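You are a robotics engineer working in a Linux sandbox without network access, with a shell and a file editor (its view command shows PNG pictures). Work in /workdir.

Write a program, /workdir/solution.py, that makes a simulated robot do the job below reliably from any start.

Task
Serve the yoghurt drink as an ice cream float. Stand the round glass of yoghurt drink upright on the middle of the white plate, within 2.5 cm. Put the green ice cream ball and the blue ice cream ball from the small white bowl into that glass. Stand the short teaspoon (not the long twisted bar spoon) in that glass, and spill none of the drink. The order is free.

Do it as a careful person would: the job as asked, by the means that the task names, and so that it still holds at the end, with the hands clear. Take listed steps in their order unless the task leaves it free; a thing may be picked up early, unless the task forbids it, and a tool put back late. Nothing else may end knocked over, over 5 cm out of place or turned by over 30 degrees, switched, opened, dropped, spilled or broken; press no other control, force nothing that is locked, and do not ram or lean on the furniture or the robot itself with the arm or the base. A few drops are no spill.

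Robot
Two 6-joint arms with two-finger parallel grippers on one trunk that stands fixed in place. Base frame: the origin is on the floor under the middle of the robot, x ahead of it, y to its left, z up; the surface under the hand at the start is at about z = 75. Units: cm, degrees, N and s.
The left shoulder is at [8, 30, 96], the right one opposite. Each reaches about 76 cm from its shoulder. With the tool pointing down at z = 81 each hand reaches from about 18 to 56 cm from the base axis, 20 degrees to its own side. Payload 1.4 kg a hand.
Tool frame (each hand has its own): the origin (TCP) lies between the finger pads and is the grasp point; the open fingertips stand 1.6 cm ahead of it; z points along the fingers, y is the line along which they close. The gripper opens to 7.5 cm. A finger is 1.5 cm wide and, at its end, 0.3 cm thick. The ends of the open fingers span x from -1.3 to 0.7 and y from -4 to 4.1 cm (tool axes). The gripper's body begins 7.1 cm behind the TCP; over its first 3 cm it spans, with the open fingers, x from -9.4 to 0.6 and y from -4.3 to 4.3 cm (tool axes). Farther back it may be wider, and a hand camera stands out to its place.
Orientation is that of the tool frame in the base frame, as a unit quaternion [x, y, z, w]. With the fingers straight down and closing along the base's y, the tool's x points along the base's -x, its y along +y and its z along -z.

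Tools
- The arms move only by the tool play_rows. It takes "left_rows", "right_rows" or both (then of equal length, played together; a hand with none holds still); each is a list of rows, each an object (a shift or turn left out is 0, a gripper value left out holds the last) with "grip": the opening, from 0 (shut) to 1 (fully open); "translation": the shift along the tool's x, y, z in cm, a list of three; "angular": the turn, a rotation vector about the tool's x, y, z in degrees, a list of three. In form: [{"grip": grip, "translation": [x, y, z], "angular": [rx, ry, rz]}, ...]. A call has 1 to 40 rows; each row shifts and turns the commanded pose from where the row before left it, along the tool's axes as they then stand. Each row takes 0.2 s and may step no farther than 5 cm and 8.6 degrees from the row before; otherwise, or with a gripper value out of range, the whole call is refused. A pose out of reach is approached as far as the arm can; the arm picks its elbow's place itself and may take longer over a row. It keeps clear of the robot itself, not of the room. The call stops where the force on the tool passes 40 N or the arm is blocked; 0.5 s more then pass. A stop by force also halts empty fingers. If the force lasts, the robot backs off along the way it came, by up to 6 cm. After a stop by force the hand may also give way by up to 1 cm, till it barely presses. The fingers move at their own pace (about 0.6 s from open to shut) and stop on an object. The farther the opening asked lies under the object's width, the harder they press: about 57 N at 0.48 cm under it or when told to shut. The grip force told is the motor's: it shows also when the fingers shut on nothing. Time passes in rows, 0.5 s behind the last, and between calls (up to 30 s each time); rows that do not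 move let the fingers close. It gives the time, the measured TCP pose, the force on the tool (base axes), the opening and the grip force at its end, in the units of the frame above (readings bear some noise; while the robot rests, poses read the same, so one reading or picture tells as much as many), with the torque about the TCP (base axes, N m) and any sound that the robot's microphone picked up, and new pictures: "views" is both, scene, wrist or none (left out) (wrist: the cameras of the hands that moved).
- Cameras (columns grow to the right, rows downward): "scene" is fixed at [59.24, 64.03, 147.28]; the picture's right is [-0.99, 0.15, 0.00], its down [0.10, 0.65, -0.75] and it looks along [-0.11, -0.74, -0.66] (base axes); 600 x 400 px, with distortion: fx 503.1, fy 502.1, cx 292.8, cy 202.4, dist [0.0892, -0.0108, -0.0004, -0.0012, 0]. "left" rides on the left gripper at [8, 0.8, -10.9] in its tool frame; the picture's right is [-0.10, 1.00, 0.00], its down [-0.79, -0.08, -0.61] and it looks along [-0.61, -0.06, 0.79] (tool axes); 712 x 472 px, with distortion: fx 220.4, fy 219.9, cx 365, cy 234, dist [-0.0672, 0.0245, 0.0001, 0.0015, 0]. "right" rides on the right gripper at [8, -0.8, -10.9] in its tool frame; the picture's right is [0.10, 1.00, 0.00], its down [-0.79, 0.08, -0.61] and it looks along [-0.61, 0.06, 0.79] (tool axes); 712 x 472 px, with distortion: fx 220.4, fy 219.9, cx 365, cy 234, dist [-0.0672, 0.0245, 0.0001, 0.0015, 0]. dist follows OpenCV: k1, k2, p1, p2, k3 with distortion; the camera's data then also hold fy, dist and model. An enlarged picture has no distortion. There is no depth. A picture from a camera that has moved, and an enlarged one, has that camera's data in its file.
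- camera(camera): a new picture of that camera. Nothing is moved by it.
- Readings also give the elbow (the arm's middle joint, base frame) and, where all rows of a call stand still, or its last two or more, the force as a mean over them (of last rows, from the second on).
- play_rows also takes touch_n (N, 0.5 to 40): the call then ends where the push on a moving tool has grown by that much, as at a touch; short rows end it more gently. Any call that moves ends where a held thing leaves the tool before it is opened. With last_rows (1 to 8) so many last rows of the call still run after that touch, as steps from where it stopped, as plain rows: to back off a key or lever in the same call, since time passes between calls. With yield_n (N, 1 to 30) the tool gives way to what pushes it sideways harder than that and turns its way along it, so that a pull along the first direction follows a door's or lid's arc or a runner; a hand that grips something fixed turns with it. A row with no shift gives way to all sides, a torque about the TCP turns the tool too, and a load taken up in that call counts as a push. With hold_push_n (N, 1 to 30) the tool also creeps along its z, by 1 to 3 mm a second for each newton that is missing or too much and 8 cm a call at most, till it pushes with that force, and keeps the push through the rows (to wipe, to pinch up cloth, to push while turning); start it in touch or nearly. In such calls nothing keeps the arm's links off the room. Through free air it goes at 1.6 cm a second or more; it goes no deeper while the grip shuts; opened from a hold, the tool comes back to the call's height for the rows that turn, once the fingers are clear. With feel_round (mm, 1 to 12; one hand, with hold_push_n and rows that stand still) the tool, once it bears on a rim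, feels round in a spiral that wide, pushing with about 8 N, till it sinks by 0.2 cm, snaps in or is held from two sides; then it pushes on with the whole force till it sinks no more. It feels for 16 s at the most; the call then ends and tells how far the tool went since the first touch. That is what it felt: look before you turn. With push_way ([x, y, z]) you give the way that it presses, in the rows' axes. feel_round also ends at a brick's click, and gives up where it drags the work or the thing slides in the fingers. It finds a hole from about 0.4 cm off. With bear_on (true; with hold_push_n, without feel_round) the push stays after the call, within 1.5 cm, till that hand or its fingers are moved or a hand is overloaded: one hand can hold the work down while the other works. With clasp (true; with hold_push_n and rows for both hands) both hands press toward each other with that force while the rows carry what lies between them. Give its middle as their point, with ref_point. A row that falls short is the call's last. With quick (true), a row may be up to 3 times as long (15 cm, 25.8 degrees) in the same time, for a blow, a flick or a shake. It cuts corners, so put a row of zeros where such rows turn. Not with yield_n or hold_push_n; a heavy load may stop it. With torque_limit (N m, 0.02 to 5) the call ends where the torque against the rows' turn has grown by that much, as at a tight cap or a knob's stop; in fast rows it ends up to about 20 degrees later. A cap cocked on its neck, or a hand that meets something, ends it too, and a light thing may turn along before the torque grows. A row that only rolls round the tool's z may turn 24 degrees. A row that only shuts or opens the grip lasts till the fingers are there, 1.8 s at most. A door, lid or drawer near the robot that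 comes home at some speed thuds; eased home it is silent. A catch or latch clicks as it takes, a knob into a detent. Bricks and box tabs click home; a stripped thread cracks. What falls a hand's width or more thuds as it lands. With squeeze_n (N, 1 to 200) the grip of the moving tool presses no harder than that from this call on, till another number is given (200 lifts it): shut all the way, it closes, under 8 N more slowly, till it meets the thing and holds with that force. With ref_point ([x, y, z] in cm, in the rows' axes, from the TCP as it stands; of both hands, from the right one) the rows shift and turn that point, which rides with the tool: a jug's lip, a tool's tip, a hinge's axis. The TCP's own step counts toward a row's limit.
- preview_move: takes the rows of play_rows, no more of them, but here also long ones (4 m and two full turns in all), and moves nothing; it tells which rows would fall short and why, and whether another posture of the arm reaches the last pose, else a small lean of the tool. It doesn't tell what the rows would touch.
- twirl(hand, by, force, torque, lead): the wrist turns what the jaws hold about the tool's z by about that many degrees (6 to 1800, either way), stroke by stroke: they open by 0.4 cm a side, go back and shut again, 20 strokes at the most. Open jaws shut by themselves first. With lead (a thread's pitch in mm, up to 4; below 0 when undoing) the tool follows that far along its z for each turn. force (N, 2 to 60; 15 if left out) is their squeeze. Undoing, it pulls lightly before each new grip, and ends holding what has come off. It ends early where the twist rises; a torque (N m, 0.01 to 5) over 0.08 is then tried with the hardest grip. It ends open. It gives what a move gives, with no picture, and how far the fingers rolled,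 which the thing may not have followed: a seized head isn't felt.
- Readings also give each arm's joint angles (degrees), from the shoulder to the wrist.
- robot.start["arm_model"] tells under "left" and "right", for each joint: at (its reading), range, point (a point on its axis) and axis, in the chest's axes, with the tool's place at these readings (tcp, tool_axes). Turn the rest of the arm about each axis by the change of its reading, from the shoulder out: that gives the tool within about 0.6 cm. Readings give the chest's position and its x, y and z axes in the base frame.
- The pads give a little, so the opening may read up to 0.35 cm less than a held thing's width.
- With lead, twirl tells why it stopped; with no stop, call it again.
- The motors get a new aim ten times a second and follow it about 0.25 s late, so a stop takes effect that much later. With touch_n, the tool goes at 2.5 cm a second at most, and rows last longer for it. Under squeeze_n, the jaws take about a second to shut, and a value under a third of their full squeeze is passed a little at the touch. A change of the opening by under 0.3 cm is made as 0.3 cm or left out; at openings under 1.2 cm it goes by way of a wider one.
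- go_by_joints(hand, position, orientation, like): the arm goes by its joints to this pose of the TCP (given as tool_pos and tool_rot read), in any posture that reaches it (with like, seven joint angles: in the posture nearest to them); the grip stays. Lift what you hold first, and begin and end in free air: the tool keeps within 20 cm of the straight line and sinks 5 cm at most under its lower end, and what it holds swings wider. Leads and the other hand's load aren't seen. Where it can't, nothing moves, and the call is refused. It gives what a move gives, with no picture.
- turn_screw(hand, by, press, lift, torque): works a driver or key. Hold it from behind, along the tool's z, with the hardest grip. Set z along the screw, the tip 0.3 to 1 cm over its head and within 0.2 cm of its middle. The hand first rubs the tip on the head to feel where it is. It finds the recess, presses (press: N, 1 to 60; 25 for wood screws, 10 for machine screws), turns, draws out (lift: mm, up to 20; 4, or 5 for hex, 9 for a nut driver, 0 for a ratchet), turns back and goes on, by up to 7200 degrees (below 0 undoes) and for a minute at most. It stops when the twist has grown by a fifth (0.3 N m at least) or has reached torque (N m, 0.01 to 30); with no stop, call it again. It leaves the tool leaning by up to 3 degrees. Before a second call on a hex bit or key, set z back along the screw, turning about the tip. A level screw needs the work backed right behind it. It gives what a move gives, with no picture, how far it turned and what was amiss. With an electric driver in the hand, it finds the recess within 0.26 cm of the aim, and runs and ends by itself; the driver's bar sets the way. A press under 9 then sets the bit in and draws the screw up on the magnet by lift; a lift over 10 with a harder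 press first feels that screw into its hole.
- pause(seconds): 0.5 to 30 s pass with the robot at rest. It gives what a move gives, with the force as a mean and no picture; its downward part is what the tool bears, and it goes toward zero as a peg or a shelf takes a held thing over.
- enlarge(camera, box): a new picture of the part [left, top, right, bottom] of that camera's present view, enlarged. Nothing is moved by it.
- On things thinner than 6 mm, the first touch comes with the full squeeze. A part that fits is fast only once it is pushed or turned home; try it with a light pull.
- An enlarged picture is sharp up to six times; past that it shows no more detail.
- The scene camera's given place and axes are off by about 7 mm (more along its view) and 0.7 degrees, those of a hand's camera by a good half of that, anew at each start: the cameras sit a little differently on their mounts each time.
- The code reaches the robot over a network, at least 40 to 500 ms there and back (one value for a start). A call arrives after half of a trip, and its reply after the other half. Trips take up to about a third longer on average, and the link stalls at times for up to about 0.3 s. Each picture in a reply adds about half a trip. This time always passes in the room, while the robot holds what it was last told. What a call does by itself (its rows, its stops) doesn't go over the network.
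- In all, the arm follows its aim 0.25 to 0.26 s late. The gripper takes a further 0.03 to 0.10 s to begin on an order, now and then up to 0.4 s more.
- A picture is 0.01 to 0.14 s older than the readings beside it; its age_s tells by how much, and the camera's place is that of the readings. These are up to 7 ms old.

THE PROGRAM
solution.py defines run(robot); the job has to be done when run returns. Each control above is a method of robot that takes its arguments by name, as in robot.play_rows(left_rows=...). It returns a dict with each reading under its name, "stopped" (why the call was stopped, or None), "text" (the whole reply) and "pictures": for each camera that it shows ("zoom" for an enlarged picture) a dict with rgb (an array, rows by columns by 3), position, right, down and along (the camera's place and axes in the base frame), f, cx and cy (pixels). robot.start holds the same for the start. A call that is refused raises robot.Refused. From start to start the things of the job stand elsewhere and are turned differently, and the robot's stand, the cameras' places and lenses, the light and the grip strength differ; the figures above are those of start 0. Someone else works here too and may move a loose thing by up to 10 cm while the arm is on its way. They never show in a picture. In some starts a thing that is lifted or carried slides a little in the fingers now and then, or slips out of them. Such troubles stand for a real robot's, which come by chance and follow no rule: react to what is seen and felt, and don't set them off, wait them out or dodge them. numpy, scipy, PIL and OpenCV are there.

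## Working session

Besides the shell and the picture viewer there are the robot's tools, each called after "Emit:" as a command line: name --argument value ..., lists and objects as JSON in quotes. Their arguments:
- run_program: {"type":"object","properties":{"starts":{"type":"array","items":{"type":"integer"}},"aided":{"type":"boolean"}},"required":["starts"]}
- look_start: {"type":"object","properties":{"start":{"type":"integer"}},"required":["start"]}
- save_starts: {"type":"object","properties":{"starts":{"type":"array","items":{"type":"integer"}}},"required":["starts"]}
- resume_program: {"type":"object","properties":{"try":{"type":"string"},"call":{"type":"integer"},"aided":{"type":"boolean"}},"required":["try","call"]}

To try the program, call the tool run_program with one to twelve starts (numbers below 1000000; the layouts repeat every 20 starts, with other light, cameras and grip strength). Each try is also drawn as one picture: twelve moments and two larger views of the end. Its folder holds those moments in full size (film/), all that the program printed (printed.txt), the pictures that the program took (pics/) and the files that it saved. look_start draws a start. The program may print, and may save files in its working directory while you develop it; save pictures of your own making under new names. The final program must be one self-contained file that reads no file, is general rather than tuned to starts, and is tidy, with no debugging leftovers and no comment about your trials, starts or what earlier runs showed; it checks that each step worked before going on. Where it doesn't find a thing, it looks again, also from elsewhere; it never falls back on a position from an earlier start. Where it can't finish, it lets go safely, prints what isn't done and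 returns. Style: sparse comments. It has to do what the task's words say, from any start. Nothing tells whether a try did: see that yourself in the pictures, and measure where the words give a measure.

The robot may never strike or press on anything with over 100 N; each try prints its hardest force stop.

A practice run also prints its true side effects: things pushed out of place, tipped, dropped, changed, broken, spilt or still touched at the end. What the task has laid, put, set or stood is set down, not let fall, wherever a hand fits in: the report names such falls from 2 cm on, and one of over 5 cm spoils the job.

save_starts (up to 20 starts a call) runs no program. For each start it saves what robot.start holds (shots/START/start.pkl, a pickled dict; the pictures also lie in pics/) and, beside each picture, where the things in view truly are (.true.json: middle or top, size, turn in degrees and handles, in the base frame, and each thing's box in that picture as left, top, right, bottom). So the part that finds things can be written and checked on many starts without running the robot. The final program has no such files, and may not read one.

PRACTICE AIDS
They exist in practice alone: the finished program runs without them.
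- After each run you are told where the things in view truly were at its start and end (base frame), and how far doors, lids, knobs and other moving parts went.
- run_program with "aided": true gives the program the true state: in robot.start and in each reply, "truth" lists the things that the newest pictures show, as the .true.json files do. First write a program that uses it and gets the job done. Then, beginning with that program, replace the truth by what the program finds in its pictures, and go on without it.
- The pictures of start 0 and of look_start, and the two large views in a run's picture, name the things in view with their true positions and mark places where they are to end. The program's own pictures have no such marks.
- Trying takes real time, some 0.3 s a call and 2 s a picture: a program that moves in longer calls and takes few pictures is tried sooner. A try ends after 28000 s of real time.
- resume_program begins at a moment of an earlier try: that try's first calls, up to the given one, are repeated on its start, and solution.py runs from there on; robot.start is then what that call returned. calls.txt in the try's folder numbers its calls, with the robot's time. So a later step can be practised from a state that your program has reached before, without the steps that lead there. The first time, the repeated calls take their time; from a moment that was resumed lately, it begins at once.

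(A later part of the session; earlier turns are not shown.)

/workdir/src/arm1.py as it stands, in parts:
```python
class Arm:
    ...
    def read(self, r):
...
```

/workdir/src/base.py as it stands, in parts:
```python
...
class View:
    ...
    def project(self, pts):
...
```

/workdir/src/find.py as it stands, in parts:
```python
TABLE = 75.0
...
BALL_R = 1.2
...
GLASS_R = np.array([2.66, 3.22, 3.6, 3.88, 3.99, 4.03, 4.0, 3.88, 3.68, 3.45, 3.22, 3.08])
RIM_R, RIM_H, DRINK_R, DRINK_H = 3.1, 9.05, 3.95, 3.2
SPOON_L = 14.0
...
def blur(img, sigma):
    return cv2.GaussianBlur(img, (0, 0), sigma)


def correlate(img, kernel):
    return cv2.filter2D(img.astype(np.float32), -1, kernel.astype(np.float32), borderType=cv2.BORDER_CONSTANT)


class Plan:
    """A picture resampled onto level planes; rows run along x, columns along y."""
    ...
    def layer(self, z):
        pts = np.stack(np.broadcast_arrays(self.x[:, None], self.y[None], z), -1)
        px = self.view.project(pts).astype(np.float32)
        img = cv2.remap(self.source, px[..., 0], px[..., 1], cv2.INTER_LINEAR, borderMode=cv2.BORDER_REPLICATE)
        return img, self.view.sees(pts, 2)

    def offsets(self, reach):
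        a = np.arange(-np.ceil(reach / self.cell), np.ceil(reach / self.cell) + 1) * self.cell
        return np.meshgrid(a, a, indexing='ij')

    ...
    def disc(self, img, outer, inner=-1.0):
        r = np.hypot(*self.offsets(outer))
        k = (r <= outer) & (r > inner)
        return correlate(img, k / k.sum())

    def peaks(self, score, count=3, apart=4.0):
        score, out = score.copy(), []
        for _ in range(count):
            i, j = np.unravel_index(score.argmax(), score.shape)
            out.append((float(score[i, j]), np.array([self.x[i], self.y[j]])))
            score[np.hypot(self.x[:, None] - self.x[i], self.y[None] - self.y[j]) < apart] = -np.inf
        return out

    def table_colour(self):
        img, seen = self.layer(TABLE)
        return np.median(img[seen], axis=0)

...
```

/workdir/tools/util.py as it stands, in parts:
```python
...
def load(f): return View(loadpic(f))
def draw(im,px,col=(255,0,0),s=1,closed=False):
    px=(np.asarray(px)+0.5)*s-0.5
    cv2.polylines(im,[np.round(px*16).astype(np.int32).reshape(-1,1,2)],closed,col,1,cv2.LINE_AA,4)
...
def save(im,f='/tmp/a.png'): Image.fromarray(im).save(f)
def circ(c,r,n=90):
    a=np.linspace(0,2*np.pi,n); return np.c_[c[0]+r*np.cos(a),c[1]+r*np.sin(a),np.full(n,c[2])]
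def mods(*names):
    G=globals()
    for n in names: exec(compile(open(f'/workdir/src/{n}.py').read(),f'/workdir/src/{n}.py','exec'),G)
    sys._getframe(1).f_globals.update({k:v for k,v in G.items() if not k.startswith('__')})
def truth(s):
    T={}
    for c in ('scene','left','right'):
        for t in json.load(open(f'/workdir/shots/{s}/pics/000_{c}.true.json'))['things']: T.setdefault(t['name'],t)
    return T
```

View /tmp/a.png

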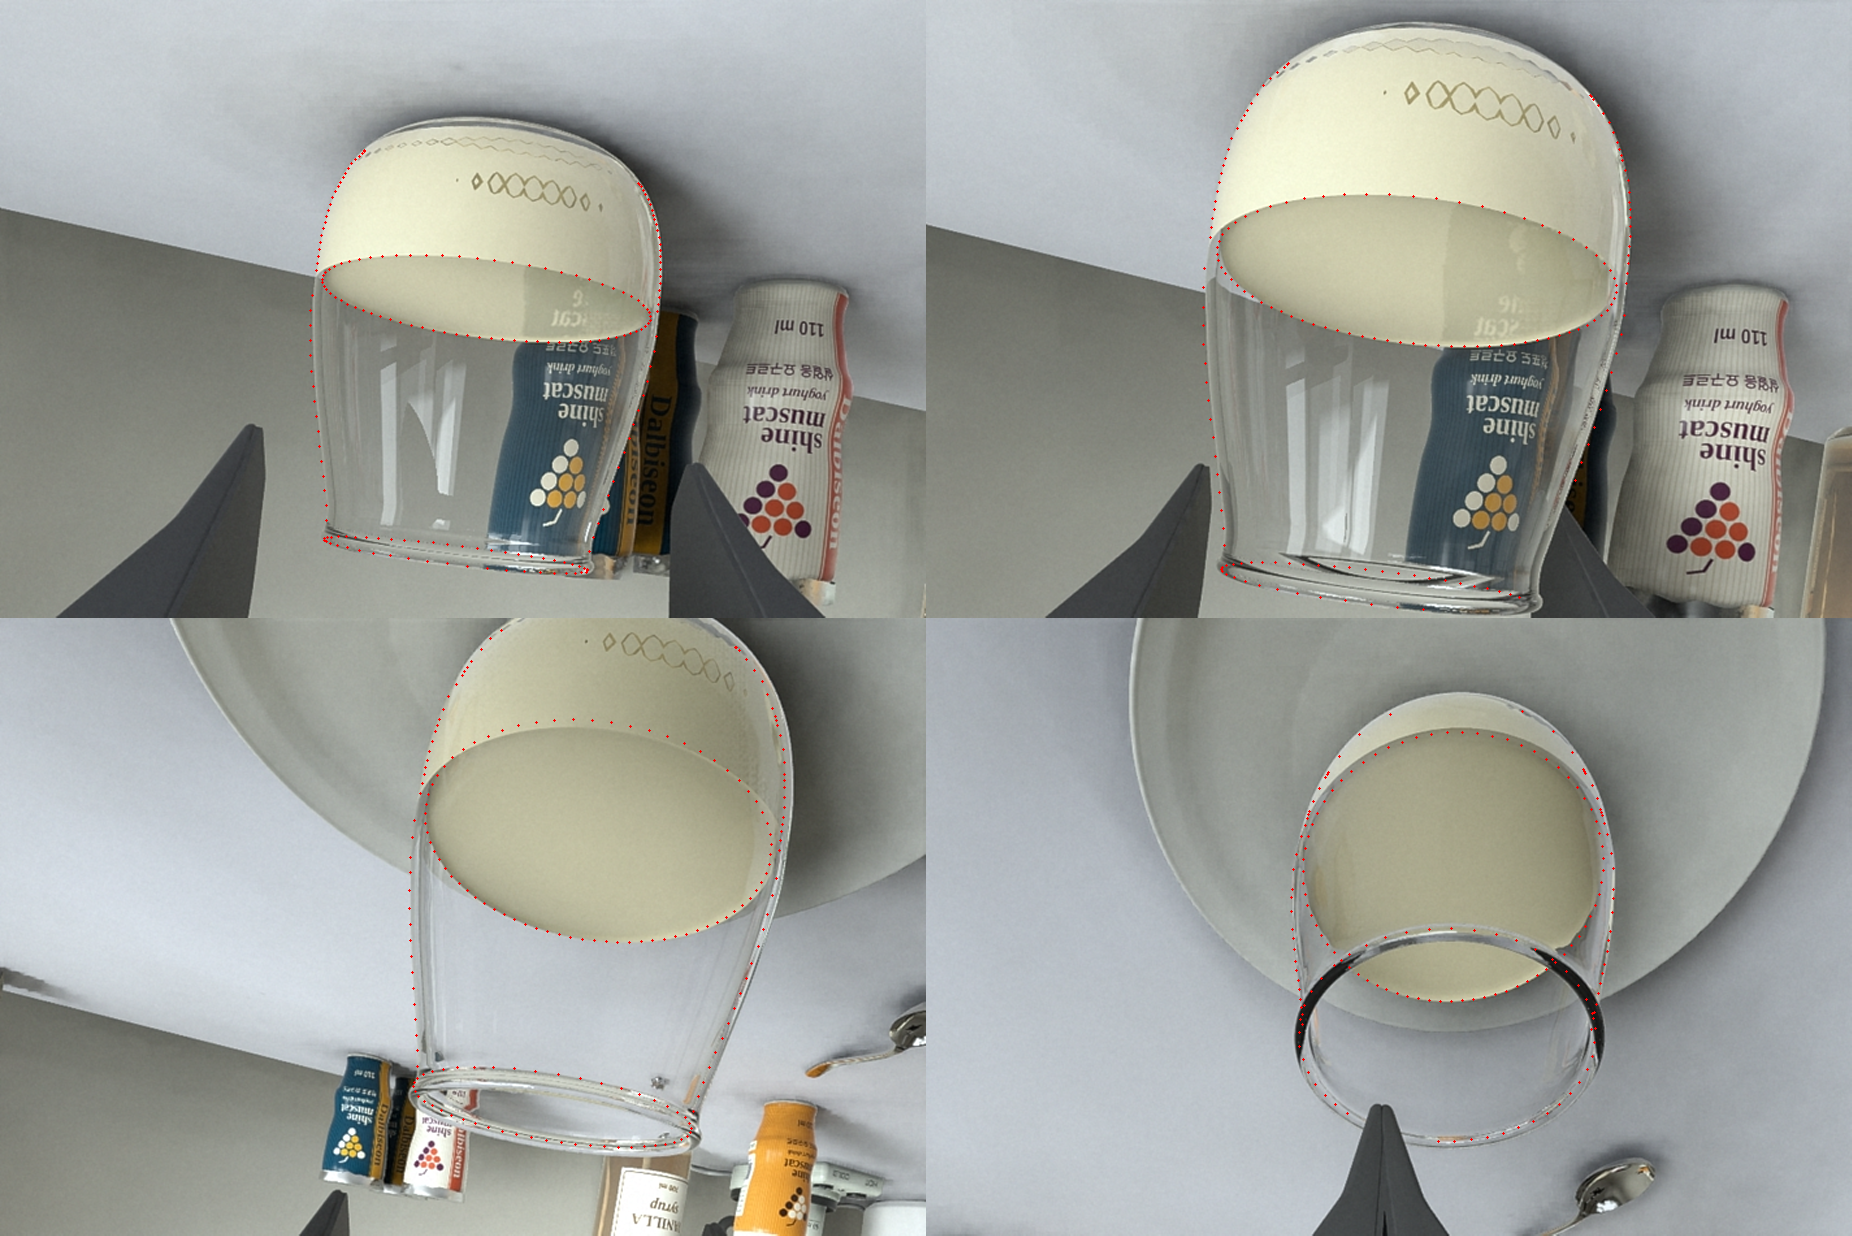

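```bash
cd /workdir && python3 - <<'EOF'
s=open('src/find.py').read()
s=s.replace("RIM_R, RIM_H, DRINK_R, DRINK_H = 3.1, 9.05, 3.95, 3.2","RIM_R, RIM_H, DRINK_R, DRINK_H = 3.1, 9.05, 3.8, 3.2")
s+='''
    def ball(self, colour, z):
        img, seen = self.layer(z)
        d = img - self.table_colour()
        cold, warm = d[..., 2] - d[..., 1] / 2, d[..., 1] + 2 * d[..., 2] / 3
        tint = np.minimum(cold / 0.06, warm / 0.2) if colour == 'green' else np.minimum(cold / 0.15, -d[..., 1] / 0.15)
        tint = tint.clip(0, 1) * seen
        return self.disc(tint, BALL_R - 0.2) - 1.5 * self.disc(tint, BALL_R + 1.6, BALL_R + 0.7)

    def spoon(self, z=TABLE, headings=range(0, 360, 5)):
        """Score and heading (handle to bowl) of a teaspoon with its middle at each place."""
        img, seen = self.layer(z + 0.7)
        level = (img[..., 0] * 40).astype(np.uint8)
        ground = cv2.medianBlur(level, 2 * int(3.5 / self.cell) + 1) / 40
        tint = np.linalg.norm(img[..., 1:] - self.table_colour()[1:], axis=-1)
        mark = np.tanh((np.hypot(img[..., 0] - ground, tint) / 0.2) ** 2) * seen
        dx, dy = self.offsets(SPOON_L / 2 + 3)
        best, heading = np.full(seen.shape, -1.0), np.zeros(seen.shape)
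        for h in headings:
            c, s = np.cos(np.radians(h)), np.sin(np.radians(h))
            u, v = dx * c + dy * s, dy * c - dx * s
            oval, flank = np.hypot((u - 4.8) / 2.15, v / 1.45), (np.abs(v) > 1.0) & (np.abs(v) < 2.0)
            neck, grip = (u > -2) & (u < 1.8), (u > -6.6) & (u <= -2)
            parts = ((oval < 0.9, (oval > 1.3) & (oval < 1.8)), (neck & (np.abs(v) < 0.22), neck & flank),
                     (grip & (np.abs(v) < 0.3), grip & flank), (grip & (np.abs(v) < 0.3), (u < -7.6) & (u > -10) & (np.abs(v) < 0.4)))
            score = np.prod([correlate(mark, on / on.sum() - off / off.sum()).clip(0) for on, off in parts], axis=0) ** 0.25
            heading[score > best], best = h, np.maximum(best, score)
        return best, heading
'''
open('src/find.py','w').write(s)
EOF
cat > /tmp/t5.py <<'EOF'
import sys; sys.path.insert(0,'/workdir/tools')
from util import *
import util,time
mods('find','fit','see')
for s in range(int(sys.argv[1]),60,2):
    st=pickle.load(open(f'/workdir/shots/{s}/start.pkl','rb')); T=truth(s)
    v=View(st['pictures']['scene']); t0=time.time()
    P=Plan(v); sc,hd=P.spoon(headings=range(0,360,6))
    out=f'{s:2d} '
    t=T.get('teaspoon')
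    for k,(q,xy) in enumerate(P.peaks(sc,2,6)):
        h=hd[np.abs(P.x-xy[0]).argmin(),np.abs(P.y-xy[1]).argmin()]
        out+=f"| {q:.2f} d={np.linalg.norm(xy-t['centre'][:2]):.1f} dh={(h-t['yaw']+180)%360-180:.0f} " if t else '| none'
    for col in ('green','blue'):
        t=T.get(col+' ice cream ball'); out+=' '+col
        for q,xy in P.peaks(P.ball(col,76.7),2,4):
            out+=f" {q:.2f} d={np.linalg.norm(xy-t['centre'][:2]):.1f}" if t else f' {q:.2f} ?'
    print(out,round(time.time()-t0,1),flush=True)
EOF
(OMP_NUM_THREADS=1 python3 /tmp/t5.py 0 > /tmp/o0 & OMP_NUM_THREADS=1 python3 /tmp/t5.py 1 > /tmp/o1; wait); cat /tmp/o0 /tmp/o1 | sort -n
```

```text
 0 | 0.76 d=1.0 dh=-6 | 0.64 d=44.1 dh=-24  green 0.59 d=2.0 0.55 d=35.7 blue 0.81 d=52.1 0.54 d=51.6 2.5
 1 | 0.80 d=33.0 dh=170 | 0.70 d=1.3 dh=2  green 0.69 d=0.6 0.15 d=103.0 blue 0.78 d=0.8 0.53 d=51.9 2.4
 2 | 0.76 d=2.5 dh=-5 | 0.73 d=52.9 dh=-77  green 0.80 d=2.0 0.13 d=94.1 blue 0.80 d=56.8 0.78 d=1.8 2.4
 3 | 0.67 d=2.0 dh=-7 | 0.66 d=60.0 dh=-103  green 0.74 d=1.5 0.18 d=60.2 blue 0.84 d=56.5 0.80 d=1.5 2.3
 4 | 0.74 d=2.7 dh=5 | 0.57 d=81.8 dh=161  green 0.57 d=3.6 0.50 d=39.2 blue 0.46 d=52.5 0.34 d=46.9 2.3
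 5 | 0.86 d=0.2 dh=0 | 0.58 d=16.5 dh=-36  green 0.65 d=38.1 0.48 d=0.3 blue 0.64 d=51.6 0.37 d=51.2 2.3
 6 | 0.89 d=1.7 dh=2 | 0.53 d=27.7 dh=-16  green 0.57 d=1.1 0.13 d=83.0 blue 0.73 d=0.9 0.65 d=45.9 2.4
 7 | 0.77 d=1.9 dh=-5 | 0.74 d=31.2 dh=-29  green 0.62 d=40.8 0.61 d=2.5 blue 0.71 d=52.7 0.51 d=46.9 2.3
 8 | 0.78 d=0.4 dh=1 | 0.65 d=38.3 dh=-47  green 0.72 d=0.3 0.15 d=107.0 blue 0.80 d=57.6 0.79 d=0.3 2.4
 9 | 0.90 d=1.5 dh=-2 | 0.62 d=41.5 dh=28  green 0.67 d=1.1 0.29 d=56.4 blue 0.75 d=1.0 0.72 d=53.9 2.3
10 | 0.83 d=1.4 dh=-9 | 0.58 d=32.2 dh=75  green 0.64 d=0.3 0.17 d=87.9 blue 0.76 d=0.3 0.75 d=54.4 2.4
11 | 0.60 d=2.0 dh=1 | 0.56 d=61.2 dh=163  green 0.65 d=35.5 0.64 d=1.6 blue 0.55 d=49.8 0.51 d=1.9 2.3
12 | 0.79 d=2.0 dh=-2 | 0.63 d=34.0 dh=76  green 0.65 d=37.5 0.55 d=1.7 blue 0.60 d=52.0 0.59 d=1.3 2.4
13 | 0.81 d=0.9 dh=3 | 0.59 d=81.4 dh=-99  green 0.63 d=37.3 0.61 d=1.1 blue 0.61 d=1.0 0.04 d=36.2 2.3
14 | 0.77 d=2.5 dh=-4 | 0.55 d=33.6 dh=80  green 0.64 d=1.7 0.30 d=101.1 blue 0.79 d=56.5 0.76 d=1.8 2.3
15 | 0.59 d=1.5 dh=9 | 0.57 d=19.2 dh=129  green 0.67 d=0.3 0.14 d=77.3 blue 0.79 d=0.4 0.62 d=57.2 2.3
16 | 0.79 d=1.3 dh=2 | 0.64 d=88.9 dh=116  green 0.64 d=1.6 0.64 d=36.5 blue 0.62 d=1.6 0.04 d=55.9 2.3
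17 | 0.82 d=1.8 dh=4 | 0.62 d=65.3 dh=-140  green 0.65 d=37.9 0.58 d=1.2 blue 0.64 d=0.9 0.17 d=52.4 2.3
18 | 0.80 d=0.6 dh=0 | 0.56 d=64.3 dh=-126  green 0.68 d=0.4 0.65 d=37.3 blue 0.63 d=0.6 0.18 d=50.9 2.3
19 | 0.73 d=2.5 dh=-7 | 0.58 d=41.8 dh=-103  green 0.75 d=1.5 0.20 d=77.6 blue 0.88 d=58.7 0.80 d=1.5 2.3
20 | 0.76 d=1.6 dh=6 | 0.57 d=52.6 dh=156  green 0.57 d=1.2 0.15 d=59.6 blue 0.76 d=1.2 0.75 d=54.2 2.3
21 | 0.73 d=2.5 dh=2 | 0.67 d=11.2 dh=-160  green 0.73 d=1.3 0.19 d=60.1 blue 0.86 d=56.3 0.78 d=1.3 2.3
22 | 0.78 d=0.4 dh=7 | 0.60 d=79.7 dh=-83  green 0.58 d=38.1 0.55 d=0.4 blue 0.56 d=0.8 0.27 d=52.0 2.3
23 | 0.83 d=0.9 dh=-7 | 0.65 d=72.7 dh=-103  green 0.55 d=0.7 0.15 d=80.0 blue 0.98 d=45.5 0.71 d=0.6 2.3
24 | 0.67 d=35.7 dh=-31 | 0.66 d=52.6 dh=-49  green 0.71 d=37.7 0.59 d=0.6 blue 0.81 d=50.9 0.66 d=0.4 2.3
25 | 0.83 d=0.4 dh=0 | 0.58 d=54.6 dh=6  green 0.61 d=0.2 0.22 d=93.7 blue 0.78 d=54.5 0.75 d=0.3 2.3
26 | 0.76 d=0.1 dh=-4 | 0.71 d=37.4 dh=-16  green 0.67 d=37.7 0.60 d=1.0 blue 0.74 d=50.3 0.48 d=1.7 2.4
27 | 0.70 d=25.1 dh=-114 | 0.69 d=24.9 dh=-42  green 0.70 d=1.0 0.66 d=37.5 blue 0.74 d=1.3 0.67 d=50.0 2.4
28 | 0.87 d=2.0 dh=1 | 0.60 d=40.7 dh=-47  green 0.57 d=1.4 0.17 d=99.9 blue 0.89 d=45.2 0.71 d=1.4 2.4
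29 | 0.89 d=1.5 dh=-2 | 0.62 d=39.9 dh=-146  green 0.69 d=1.7 0.22 d=51.3 blue 0.75 d=1.8 0.72 d=49.0 2.4
30 | 0.75 d=1.2 dh=9 | 0.70 d=76.0 dh=-39  green 0.59 d=38.9 0.56 d=1.3 blue 0.64 d=51.5 0.37 d=1.8 2.5
31 | 0.77 d=1.4 dh=1 | 0.55 d=62.6 dh=163  green 0.59 d=37.4 0.56 d=1.3 blue 0.77 d=50.7 0.53 d=49.2 2.5
32 | 0.83 d=1.9 dh=-2 | 0.70 d=61.0 dh=-134  green 0.66 d=36.5 0.59 d=1.8 blue 0.70 d=1.4 0.15 d=50.8 2.4
33 | 0.81 d=1.6 dh=-3 | 0.63 d=60.2 dh=99  green 0.56 d=1.6 0.21 d=81.2 blue 0.73 d=44.5 0.71 d=1.4 2.4
34 | 0.81 d=1.6 dh=-4 | 0.60 d=19.8 dh=98  green 0.57 d=0.9 0.27 d=85.5 blue 0.98 d=46.4 0.64 d=1.1 2.4
35 | 0.81 d=1.5 dh=3 | 0.57 d=74.3 dh=69  green 0.67 d=1.0 0.54 d=38.6 blue 0.51 d=1.0 0.05 d=25.1 2.4
36 | 0.83 d=0.6 dh=2 | 0.65 d=30.3 dh=-142  green 0.64 d=1.0 0.15 d=54.0 blue 0.76 d=0.8 0.60 d=55.9 2.5
37 | 0.77 d=0.5 dh=-2 | 0.63 d=12.6 dh=-110  green 0.65 d=37.2 0.50 d=0.9 blue 0.60 d=50.6 0.59 d=0.8 2.5
38 | 0.79 d=2.0 dh=-6 | 0.56 d=48.4 dh=-120  green 0.68 d=1.6 0.24 d=62.9 blue 0.83 d=56.4 0.77 d=1.6 2.5
39 | 0.75 d=1.9 dh=5 | 0.59 d=25.3 dh=-121  green 0.62 d=39.1 0.51 d=2.1 blue 0.72 d=53.3 0.61 d=46.8 2.4
40 | 0.84 d=1.0 dh=0 | 0.59 d=75.8 dh=-132  green 0.62 d=38.1 0.57 d=0.4 blue 0.53 d=51.0 0.29 d=0.7 2.4
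41 | 0.66 d=49.8 dh=-28 | 0.65 d=10.8 dh=-160  green 0.77 d=1.1 0.43 d=91.3 blue 0.78 d=1.2 0.67 d=58.7 2.4
42 | 0.87 d=1.2 dh=-5 | 0.63 d=65.4 dh=-77  green 0.58 d=0.7 0.16 d=96.2 blue 0.99 d=46.3 0.72 d=0.7 2.3
43 | 0.77 d=22.2 dh=77 | 0.67 d=1.1 dh=-1  green 0.56 d=0.7 0.53 d=37.0 blue 0.41 d=1.6 0.40 d=50.9 2.4
44 | 0.72 d=2.5 dh=-7 | 0.58 d=33.9 dh=89  green 0.71 d=1.6 0.21 d=95.9 blue 0.76 d=1.6 0.76 d=56.0 2.4
45 | 0.83 d=2.7 dh=0 | 0.71 d=64.9 dh=168  green 0.78 d=1.6 0.16 d=97.0 blue 0.81 d=60.1 0.79 d=1.6 2.4
46 | 0.81 d=2.0 dh=2 | 0.59 d=70.1 dh=170  green 0.61 d=38.8 0.59 d=2.0 blue 0.65 d=2.0 0.05 d=46.9 2.4
47 | 0.88 d=1.3 dh=1 | 0.67 d=29.0 dh=-83  green 0.61 d=1.0 0.15 d=58.3 blue 0.74 d=1.1 0.72 d=53.8 2.4
48 | 0.84 d=2.2 dh=1 | 0.56 d=87.2 dh=-179  green 0.61 d=4.0 0.13 d=7.7 blue 0.53 d=4.4 0.36 d=51.4 2.4
49 | 0.90 d=0.8 dh=-2 | 0.61 d=41.3 dh=22  green 0.59 d=0.6 0.23 d=54.8 blue 0.76 d=0.4 0.67 d=46.8 2.4
50 | 0.73 d=1.3 dh=3 | 0.65 d=81.4 dh=9  green 0.61 d=1.1 0.53 d=37.1 blue 0.89 d=57.5 0.71 d=52.6 2.4
51 | 0.76 d=1.3 dh=1 | 0.56 d=62.9 dh=163  green 0.63 d=1.0 0.60 d=37.6 blue 0.45 d=1.5 0.44 d=51.7 2.3
52 | 0.83 d=1.2 dh=-2 | 0.62 d=60.4 dh=-128  green 0.70 d=1.2 0.27 d=65.5 blue 0.76 d=56.4 0.75 d=1.0 2.4
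53 | 0.61 d=28.1 dh=123 | 0.58 d=1.9 dh=-9  green 0.71 d=1.3 0.17 d=77.0 blue 0.70 d=1.3 0.54 d=56.9 2.4
54 | 0.71 d=0.8 dh=-10 | 0.69 d=48.8 dh=68  green 0.71 d=0.2 0.37 d=92.3 blue 0.76 d=0.3 0.73 d=57.0 2.4
55 | 0.80 d=1.1 dh=-3 | 0.52 d=49.8 dh=153  green 0.58 d=1.0 0.49 d=36.4 blue 0.76 d=51.0 0.49 d=50.0 2.4
56 | 0.76 d=2.0 dh=8 | 0.63 d=65.4 dh=26  green 0.81 d=1.9 0.15 d=76.4 blue 0.81 d=56.4 0.76 d=1.7 2.4
57 | 0.83 d=1.5 dh=-2 | 0.66 d=71.7 dh=-146  green 0.65 d=2.1 0.63 d=38.4 blue 0.62 d=2.3 0.50 d=49.2 2.4
58 | 0.66 d=0.3 dh=0 | 0.64 d=29.3 dh=66  green 0.69 d=38.6 0.58 d=1.8 blue 0.68 d=1.8 0.64 d=50.4 2.4
59 | 0.79 d=0.8 dh=-7 | 0.58 d=15.6 dh=-109  green 0.68 d=0.9 0.22 d=60.5 blue 0.84 d=54.5 0.77 d=1.0 2.5
```

```bash
cd /workdir && python3 - <<'EOF'
s=open('src/find.py').read()
i=s.index("    def ball(self")
s=s[:i]+'''    def plain(self, img):
        """How much each place looks like bare counter or white china."""
        d = img - self.table_colour()
        gx, gy = np.gradient(blur(img[..., 0], 0.2 / self.cell), self.cell)
        odd = (d[..., 0] / 0.7) ** 4 + (d[..., 1] / 0.16) ** 2 + (d[..., 2] / 0.08) ** 2 + (gx * gx + gy * gy) / 0.35 ** 2
        return np.exp(-odd)

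    def ball(self, colour, z):
        img, seen = self.layer(z)
        d = img - self.table_colour()
        cold, warm = d[..., 2] - d[..., 1] / 2, d[..., 1] + 2 * d[..., 2] / 3
        tint = np.minimum(cold / 0.06, warm / 0.2) if colour == 'green' else np.minimum(cold / 0.15, -d[..., 1] / 0.15)
        tint = tint.clip(0, 1) * seen
        spot = self.disc(tint, BALL_R - 0.2) - 1.5 * self.disc(tint, BALL_R + 1.6, BALL_R + 0.7)
        return spot * np.minimum(self.disc(self.plain(img), BALL_R + 3, BALL_R + 0.7) / 0.5, 1)

    def spoon(self, z=TABLE, headings=range(0, 360, 6)):
        """Score and heading (handle to bowl) of a teaspoon with its middle at each place."""
        img, seen = self.layer(z + 0.7)
        level = (img[..., 0] * 40).astype(np.uint8)
        ground = cv2.medianBlur(level, 2 * int(3.5 / self.cell) + 1) / 40
        tint = np.linalg.norm(img[..., 1:] - self.table_colour()[1:], axis=-1)
        mark, plain = np.tanh((np.hypot(img[..., 0] - ground, tint) / 0.2) ** 2) * seen, self.plain(img)
        dx, dy = self.offsets(SPOON_L / 2 + 3)
        best, heading = np.full(seen.shape, -1.0), np.zeros(seen.shape)
        for h in headings:
            c, s = np.cos(np.radians(h)), np.sin(np.radians(h))
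            u, v = dx * c + dy * s, np.abs(dy * c - dx * s)
            oval, flank = np.hypot((u - 4.8) / 2.15, v / 1.45), (v > 1.0) & (v < 2.0)
            neck, grip = (u > -2) & (u < 1.8), (u > -6.6) & (u <= -2)
            parts = ((oval < 0.9, (oval > 1.3) & (oval < 1.8)), (neck & (v < 0.22), neck & flank),
                     (grip & (v < 0.3), grip & flank), (grip & (v < 0.3), (u < -7.6) & (u > -10) & (v < 0.4)))
            score = np.prod([correlate(mark, on / on.sum() - off / off.sum()).clip(0) for on, off in parts], axis=0) ** 0.25
            round_it = (np.abs(u) < 9.5) & (v < 3.5) & (oval > 1.5) & ((v > 1.3) | (u < -8))
            score *= np.minimum(correlate(plain, round_it / round_it.sum()) / 0.75, 1)
            heading[score > best], best = h, np.maximum(best, score)
        return best, heading
'''
open('src/find.py','w').write(s)
EOF
sed -i 's/,round(time.time()-t0,1),flush/,flush/' /tmp/t5.py
(OMP_NUM_THREADS=1 python3 /tmp/t5.py 0 > /tmp/o0 & OMP_NUM_THREADS=1 python3 /tmp/t5.py 1 > /tmp/o1; wait); cat /tmp/o0 /tmp/o1 | sort -n | sed 's/ dh=[-0-9]*  green/ G/; s/blue/B/'
```

```text
 0 | 0.76 d=1.0 dh=-6 | 0.53 d=43.9 G 0.34 d=35.7 0.31 d=2.2 B 0.67 d=52.2 0.36 d=51.6
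 1 | 0.70 d=1.3 dh=2 | 0.66 d=8.3 G 0.69 d=0.6 0.11 d=77.3 B 0.78 d=0.8 0.49 d=52.0
 2 | 0.76 d=2.5 dh=-5 | 0.55 d=34.0 G 0.80 d=2.0 0.12 d=72.0 B 0.78 d=1.8 0.51 d=56.8
 3 | 0.67 d=2.0 dh=-7 | 0.55 d=32.5 G 0.74 d=1.5 0.14 d=60.5 B 0.80 d=1.5 0.49 d=56.6
 4 | 0.74 d=2.7 dh=5 | 0.49 d=48.4 G 0.35 d=3.8 0.35 d=39.2 B 0.36 d=52.5 0.27 d=46.9
 5 | 0.86 d=0.2 dh=0 | 0.45 d=64.4 G 0.40 d=38.0 0.28 d=0.2 B 0.53 d=51.8 0.32 d=51.2
 6 | 0.89 d=1.7 dh=2 | 0.52 d=22.2 G 0.56 d=1.1 0.09 d=74.6 B 0.73 d=0.9 0.54 d=53.0
 7 | 0.77 d=1.9 dh=-5 | 0.47 d=16.0 G 0.36 d=40.3 0.31 d=2.4 B 0.57 d=52.9 0.41 d=47.0
 8 | 0.78 d=0.4 dh=1 | 0.65 d=38.3 G 0.72 d=0.3 0.15 d=77.5 B 0.79 d=0.3 0.57 d=57.5
 9 | 0.90 d=1.5 dh=-2 | 0.54 d=13.3 G 0.60 d=1.1 0.11 d=56.4 B 0.75 d=1.0 0.47 d=54.0
10 | 0.83 d=1.4 dh=-9 | 0.58 d=32.2 G 0.64 d=0.3 0.08 d=76.7 B 0.76 d=0.3 0.61 d=54.3
11 | 0.53 d=2.0 dh=-5 | 0.46 d=47.6 G 0.40 d=1.6 0.40 d=35.2 B 0.46 d=50.2 0.35 d=1.9
12 | 0.79 d=2.0 dh=-2 | 0.46 d=64.3 G 0.37 d=37.5 0.35 d=1.7 B 0.44 d=52.3 0.41 d=1.1
13 | 0.81 d=0.9 dh=3 | 0.48 d=71.4 G 0.43 d=37.3 0.39 d=1.1 B 0.38 d=1.0 0.02 d=49.6
14 | 0.77 d=2.5 dh=-4 | 0.54 d=24.5 G 0.64 d=1.7 0.20 d=61.5 B 0.76 d=1.8 0.65 d=56.5
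15 | 0.59 d=1.5 dh=9 | 0.57 d=36.3 G 0.67 d=0.3 0.14 d=77.3 B 0.79 d=0.4 0.42 d=57.4
16 | 0.79 d=1.3 dh=2 | 0.46 d=72.3 G 0.44 d=1.8 0.41 d=36.5 B 0.41 d=1.9 0.03 d=45.4
17 | 0.82 d=1.8 dh=4 | 0.52 d=65.3 G 0.36 d=37.7 0.34 d=1.3 B 0.40 d=0.7 0.14 d=52.6
18 | 0.80 d=0.6 dh=0 | 0.47 d=64.3 G 0.46 d=0.2 0.36 d=37.1 B 0.38 d=0.7 0.14 d=51.2
19 | 0.73 d=2.5 dh=-7 | 0.57 d=14.7 G 0.75 d=1.5 0.20 d=77.6 B 0.80 d=1.5 0.71 d=58.7
20 | 0.76 d=1.6 dh=6 | 0.57 d=17.8 G 0.56 d=1.3 0.13 d=84.9 B 0.76 d=1.2 0.61 d=54.2
21 | 0.73 d=2.5 dh=2 | 0.67 d=11.2 G 0.73 d=1.3 0.15 d=60.1 B 0.78 d=1.3 0.65 d=56.2
22 | 0.78 d=0.4 dh=7 | 0.48 d=20.3 G 0.37 d=38.0 0.32 d=0.4 B 0.38 d=0.8 0.23 d=52.0
23 | 0.83 d=0.9 dh=-7 | 0.65 d=72.7 G 0.50 d=0.7 0.09 d=51.2 B 0.76 d=45.7 0.65 d=0.6
24 | 0.58 d=58.5 dh=-109 | 0.56 d=49.0 G 0.49 d=0.6 0.35 d=37.9 B 0.81 d=50.9 0.56 d=0.6
25 | 0.83 d=0.4 dh=0 | 0.55 d=34.7 G 0.61 d=0.2 0.21 d=85.1 B 0.75 d=0.3 0.61 d=54.5
26 | 0.76 d=0.1 dh=-4 | 0.49 d=18.7 G 0.34 d=1.0 0.33 d=37.7 B 0.55 d=50.3 0.31 d=1.9
27 | 0.69 d=24.9 dh=-42 | 0.59 d=28.4 G 0.68 d=1.1 0.18 d=87.9 B 0.74 d=1.3 0.47 d=50.0
28 | 0.87 d=2.0 dh=1 | 0.60 d=40.7 G 0.57 d=1.4 0.13 d=74.0 B 0.83 d=45.2 0.71 d=1.4
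29 | 0.89 d=1.5 dh=-2 | 0.61 d=40.2 G 0.66 d=1.7 0.08 d=51.4 B 0.75 d=1.8 0.57 d=48.8
30 | 0.75 d=1.2 dh=9 | 0.48 d=76.0 G 0.35 d=38.7 0.23 d=1.0 B 0.46 d=51.8 0.25 d=52.0
31 | 0.77 d=1.4 dh=1 | 0.52 d=45.5 G 0.36 d=37.4 0.30 d=0.8 B 0.54 d=50.9 0.41 d=49.3
32 | 0.83 d=1.9 dh=-2 | 0.49 d=64.1 G 0.36 d=1.8 0.35 d=36.3 B 0.42 d=1.4 0.09 d=47.0
33 | 0.81 d=1.6 dh=-3 | 0.52 d=25.0 G 0.35 d=1.4 0.18 d=81.2 B 0.58 d=1.4 0.55 d=51.6
34 | 0.81 d=1.6 dh=-4 | 0.57 d=63.1 G 0.53 d=0.9 0.26 d=85.7 B 0.88 d=46.6 0.62 d=1.0
35 | 0.81 d=1.5 dh=3 | 0.49 d=74.3 G 0.40 d=1.0 0.39 d=38.6 B 0.33 d=0.8 0.03 d=8.8
36 | 0.83 d=0.6 dh=2 | 0.63 d=30.1 G 0.64 d=1.0 0.12 d=86.6 B 0.76 d=0.8 0.41 d=48.9
37 | 0.77 d=0.5 dh=-2 | 0.47 d=66.8 G 0.36 d=37.1 0.34 d=0.9 B 0.47 d=50.9 0.37 d=0.8
38 | 0.79 d=2.0 dh=-6 | 0.55 d=30.9 G 0.68 d=1.6 0.12 d=77.1 B 0.77 d=1.6 0.61 d=56.4
39 | 0.75 d=1.9 dh=5 | 0.49 d=12.4 G 0.38 d=38.8 0.31 d=2.2 B 0.52 d=53.4 0.47 d=46.9
40 | 0.84 d=1.0 dh=0 | 0.50 d=60.8 G 0.42 d=37.4 0.32 d=1.1 B 0.41 d=51.2 0.23 d=0.9
41 | 0.65 d=10.8 dh=-160 | 0.63 d=1.4 G 0.77 d=1.1 0.43 d=91.3 B 0.78 d=1.2 0.48 d=58.7
42 | 0.87 d=1.2 dh=-5 | 0.63 d=65.4 G 0.54 d=0.8 0.15 d=76.7 B 0.87 d=46.3 0.68 d=0.6
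43 | 0.67 d=1.1 dh=-1 | 0.51 d=5.1 G 0.41 d=36.9 0.30 d=0.6 B 0.33 d=50.9 0.30 d=1.6
44 | 0.72 d=2.5 dh=-7 | 0.53 d=35.3 G 0.71 d=1.6 0.19 d=83.5 B 0.76 d=1.6 0.60 d=55.9
45 | 0.83 d=2.7 dh=0 | 0.55 d=34.3 G 0.78 d=1.6 0.14 d=78.1 B 0.79 d=1.6 0.50 d=59.9
46 | 0.81 d=2.0 dh=2 | 0.49 d=20.4 G 0.42 d=2.0 0.38 d=38.9 B 0.43 d=2.0 0.05 d=47.3
47 | 0.88 d=1.3 dh=1 | 0.59 d=29.0 G 0.61 d=1.0 0.13 d=80.2 B 0.71 d=0.8 0.53 d=53.9
48 | 0.84 d=2.2 dh=1 | 0.44 d=31.5 G 0.32 d=3.8 0.13 d=7.7 B 0.39 d=4.4 0.30 d=51.9
49 | 0.90 d=0.8 dh=-2 | 0.56 d=57.4 G 0.50 d=0.4 0.13 d=55.3 B 0.76 d=0.4 0.49 d=52.5
50 | 0.73 d=1.3 dh=3 | 0.46 d=22.5 G 0.51 d=1.1 0.17 d=57.9 B 0.69 d=57.3 0.58 d=51.6
51 | 0.76 d=1.3 dh=1 | 0.53 d=48.4 G 0.36 d=37.1 0.32 d=1.1 B 0.36 d=51.7 0.31 d=1.6
52 | 0.83 d=1.2 dh=-2 | 0.58 d=9.4 G 0.70 d=1.2 0.21 d=60.6 B 0.75 d=1.0 0.51 d=56.4
53 | 0.58 d=1.9 dh=-9 | 0.49 d=18.4 G 0.71 d=1.3 0.15 d=77.0 B 0.70 d=1.3 0.41 d=49.7
54 | 0.71 d=0.8 dh=-10 | 0.58 d=48.2 G 0.71 d=0.2 0.32 d=92.1 B 0.76 d=0.3 0.47 d=57.0
55 | 0.80 d=1.1 dh=-3 | 0.51 d=49.8 G 0.38 d=36.6 0.34 d=1.2 B 0.70 d=51.1 0.43 d=50.0
56 | 0.76 d=2.0 dh=8 | 0.54 d=30.6 G 0.81 d=1.9 0.15 d=76.4 B 0.76 d=1.7 0.57 d=56.2
57 | 0.83 d=1.5 dh=-2 | 0.50 d=71.7 G 0.36 d=2.1 0.31 d=38.0 B 0.37 d=2.5 0.35 d=49.5
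58 | 0.66 d=0.3 dh=0 | 0.54 d=7.7 G 0.41 d=1.6 0.28 d=38.0 B 0.49 d=50.5 0.46 d=1.8
59 | 0.79 d=0.8 dh=-7 | 0.58 d=15.6 G 0.68 d=0.9 0.18 d=60.5 B 0.77 d=1.0 0.66 d=54.5
```

```bash
cd /workdir && cat > /tmp/t6.py <<'EOF'
import sys; sys.path.insert(0,'/workdir/tools')
from util import *
mods('find','fit','see')
ims=[]
for s in (1,8,15,21,23,24,27,41,11):
    st=pickle.load(open(f'/workdir/shots/{s}/start.pkl','rb'))
    v=View(st['pictures']['scene']); P=Plan(v); sc,hd=P.spoon(); im=v.rgb.copy()
    for k,(q,xy) in enumerate(P.peaks(sc,3,6)):
        h=np.radians(hd[np.abs(P.x-xy[0]).argmin(),np.abs(P.y-xy[1]).argmin()]); d=np.array([np.cos(h),np.sin(h),0]); c=np.r_[xy,75.7]
        col=[(255,0,0),(0,160,0),(0,0,255)][k]
        draw(im,v.project([c-7*d,c+2.7*d]),col); draw(im,v.project(circ(c+4.8*d,2)),col)
        cv2.putText(im,f'{q:.2f}',tuple(v.project(c).astype(int)+[5,-5]),0,0.5,col,1)
    ims.append(im)
save(np.vstack([np.hstack(ims[i:i+3]) for i in (0,3,6)]))
EOF
python3 /tmp/t6.py
```

```text
(no output)
```

View /tmp/a.png

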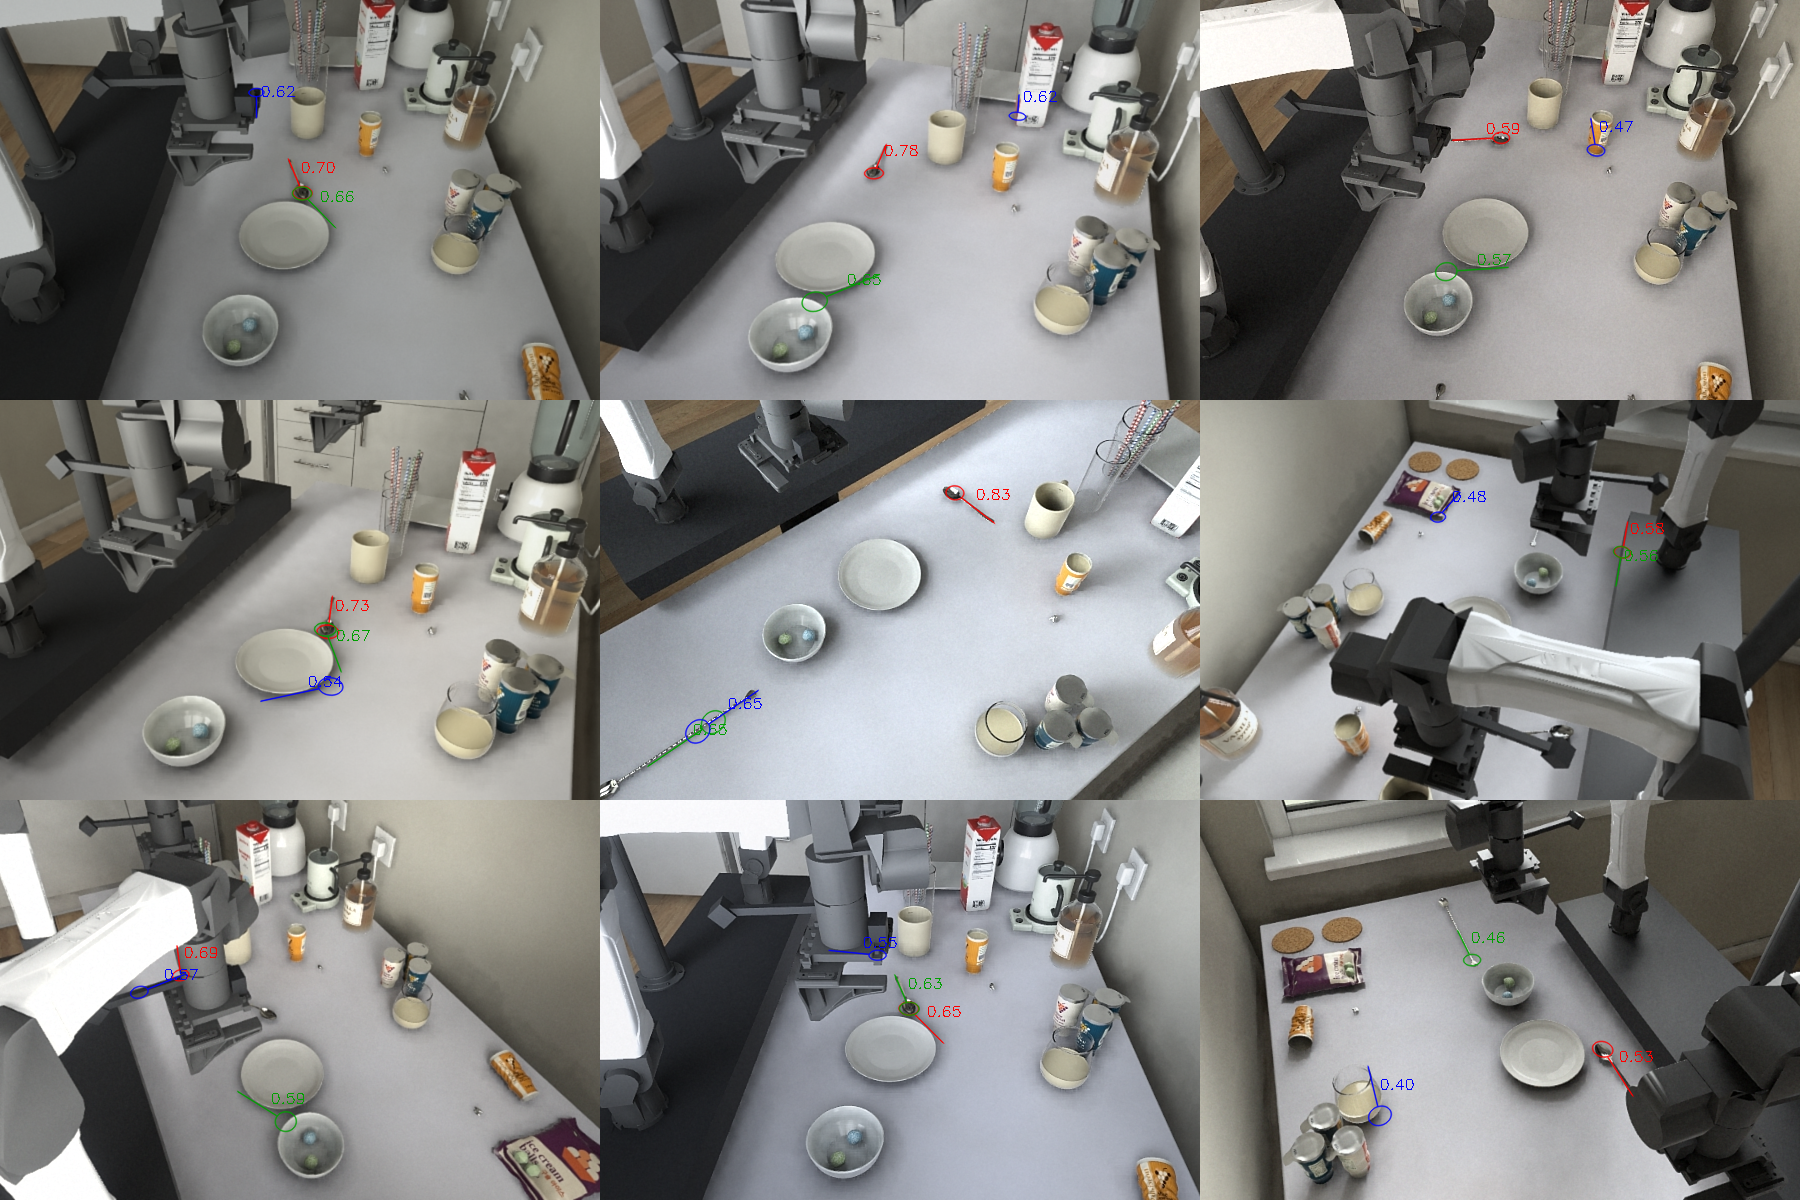

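```bash
cd /workdir && python3 - <<'EOF'
s=open('src/find.py').read()
i=s.index("        for h in headings:")
s=s[:i]+'''
        def mean(img, part):
            return correlate(img, part / part.sum())
        for h in headings:
            c, s = np.cos(np.radians(h)), np.sin(np.radians(h))
            u, v = dx * c + dy * s, dy * c - dx * s
            oval, off, handle = np.hypot((u - 4.8) / 2.15, v / 1.45), np.abs(v), (u > -6.6) & (u < 1.8)
            neck, grip = mean(mark, handle & (u > -2) & (off < 0.22)), mean(mark, handle & (u < -2) & (off < 0.3))
            flank = np.maximum(*(mean(mark, handle & (side * v > 0.8) & (side * v < 1.6)) for side in (1, -1)))
            beyond = np.maximum(*(mean(mark, (side * u > 7.7) & (side * u < 10) & (off < 0.4)) for side in (1, -1)))
            cup = mean(mark, oval < 0.9) - mean(mark, (oval > 1.3) & (oval < 1.8))
            score = cup.clip(0) ** 0.4 * ((neck - flank).clip(0) * (grip - flank).clip(0) * (grip - 0.7 * beyond).clip(0)) ** 0.2
            score *= np.minimum(mean(plain, (np.abs(u) < 9.5) & (off < 3.5) & (oval > 1.5) & ((off > 1.3) | (u < -8))) / 0.75, 1)
            heading[score > best], best = h, np.maximum(best, score)
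        return best, heading
'''
open('src/find.py','w').write(s)
EOF
sed -i "s/for col in ('green','blue'):/for col in ():/" /tmp/t5.py
(OMP_NUM_THREADS=1 python3 /tmp/t5.py 0 > /tmp/o0 & OMP_NUM_THREADS=1 python3 /tmp/t5.py 1 > /tmp/o1; wait); cat /tmp/o0 /tmp/o1 | sort -n | paste - - -
```

```text
 0 | 0.67 d=1.1 dh=-6 | 0.42 d=44.1 dh=-24 	 1 | 0.56 d=8.5 dh=-160 | 0.54 d=1.3 dh=2 	 2 | 0.69 d=2.5 dh=-5 | 0.43 d=32.7 dh=-131 
 3 | 0.63 d=2.0 dh=-7 | 0.44 d=32.4 dh=-127 	 4 | 0.61 d=3.6 dh=-1 | 0.43 d=52.1 dh=-31 	 5 | 0.77 d=0.2 dh=0 | 0.40 d=63.8 dh=174 
 6 | 0.81 d=1.5 dh=2 | 0.41 d=21.4 dh=170 	 7 | 0.65 d=1.8 dh=-5 | 0.36 d=55.8 dh=151 	 8 | 0.70 d=1.0 dh=1 | 0.51 d=38.1 dh=-47 
 9 | 0.83 d=1.5 dh=-2 | 0.44 d=13.1 dh=46 	10 | 0.75 d=1.2 dh=-3 | 0.45 d=33.5 dh=75 	11 | 0.49 d=1.7 dh=1 | 0.43 d=47.2 dh=175 
12 | 0.64 d=2.2 dh=-2 | 0.36 d=47.4 dh=-128 	13 | 0.65 d=0.9 dh=3 | 0.38 d=71.4 dh=-27 	14 | 0.69 d=2.7 dh=-4 | 0.44 d=50.3 dh=-94 
15 | 0.54 d=1.2 dh=9 | 0.45 d=36.4 dh=-171 	16 | 0.72 d=1.3 dh=2 | 0.35 d=72.4 dh=-148 	17 | 0.74 d=2.0 dh=4 | 0.40 d=57.2 dh=-26 
18 | 0.66 d=0.6 dh=0 | 0.35 d=35.6 dh=-36 	19 | 0.66 d=2.4 dh=-7 | 0.45 d=13.7 dh=95 	20 | 0.68 d=1.4 dh=6 | 0.46 d=18.4 dh=60 
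21 | 0.57 d=11.3 dh=-166 | 0.55 d=2.3 dh=2 	22 | 0.65 d=0.5 dh=7 | 0.37 d=59.5 dh=-77 	23 | 0.76 d=0.8 dh=-1 | 0.56 d=66.0 dh=-103 
24 | 0.54 d=57.8 dh=-115 | 0.51 d=48.3 dh=77 	25 | 0.74 d=0.3 dh=6 | 0.47 d=27.6 dh=36 	26 | 0.71 d=0.1 dh=-4 | 0.37 d=58.1 dh=-16 
27 | 0.52 d=25.3 dh=-48 | 0.48 d=24.6 dh=72 	28 | 0.80 d=2.0 dh=1 | 0.49 d=41.0 dh=-47 	29 | 0.86 d=1.5 dh=-2 | 0.50 d=40.5 dh=-146 
30 | 0.65 d=1.1 dh=9 | 0.40 d=67.6 dh=99 	31 | 0.70 d=1.3 dh=1 | 0.44 d=48.3 dh=175 	32 | 0.69 d=2.1 dh=-2 | 0.48 d=69.4 dh=46 
33 | 0.78 d=1.6 dh=-3 | 0.43 d=66.7 dh=21 	34 | 0.75 d=1.4 dh=-4 | 0.52 d=63.1 dh=-118 	35 | 0.74 d=1.5 dh=3 | 0.36 d=27.6 dh=-69 
36 | 0.77 d=0.7 dh=2 | 0.54 d=31.3 dh=38 	37 | 0.72 d=0.9 dh=-2 | 0.40 d=72.3 dh=-20 	38 | 0.70 d=2.2 dh=-6 | 0.44 d=32.1 dh=6 
39 | 0.63 d=1.9 dh=5 | 0.38 d=27.2 dh=-103 	40 | 0.75 d=0.9 dh=0 | 0.44 d=45.1 dh=-42 	41 | 0.53 d=11.0 dh=-160 | 0.52 d=2.0 dh=2 
42 | 0.78 d=1.2 dh=-5 | 0.52 d=60.6 dh=-77 	43 | 0.62 d=1.0 dh=-7 | 0.37 d=48.6 dh=-115 	44 | 0.64 d=2.6 dh=-1 | 0.46 d=51.2 dh=-85 
45 | 0.74 d=2.1 dh=0 | 0.46 d=34.4 dh=150 	46 | 0.72 d=1.8 dh=2 | 0.39 d=43.5 dh=-40 	47 | 0.79 d=1.1 dh=1 | 0.46 d=29.4 dh=-95 
48 | 0.75 d=2.4 dh=1 | 0.35 d=55.1 dh=-107 	49 | 0.84 d=0.9 dh=-2 | 0.49 d=57.6 dh=-98 	50 | 0.58 d=0.9 dh=3 | 0.37 d=52.2 dh=-15 
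51 | 0.71 d=1.4 dh=1 | 0.47 d=47.7 dh=175 	52 | 0.78 d=1.2 dh=-2 | 0.52 d=9.3 dh=-98 	53 | 0.57 d=1.9 dh=-3 | 0.38 d=29.5 dh=-111 
54 | 0.62 d=0.4 dh=-4 | 0.49 d=6.0 dh=80 	55 | 0.67 d=1.3 dh=-3 | 0.50 d=49.4 dh=159 	56 | 0.70 d=2.0 dh=8 | 0.44 d=30.8 dh=2 
57 | 0.74 d=1.4 dh=-2 | 0.42 d=64.4 dh=-20 	58 | 0.53 d=0.4 dh=0 | 0.43 d=7.9 dh=174 	59 | 0.71 d=0.6 dh=-7 | 0.45 d=16.1 dh=65 
```

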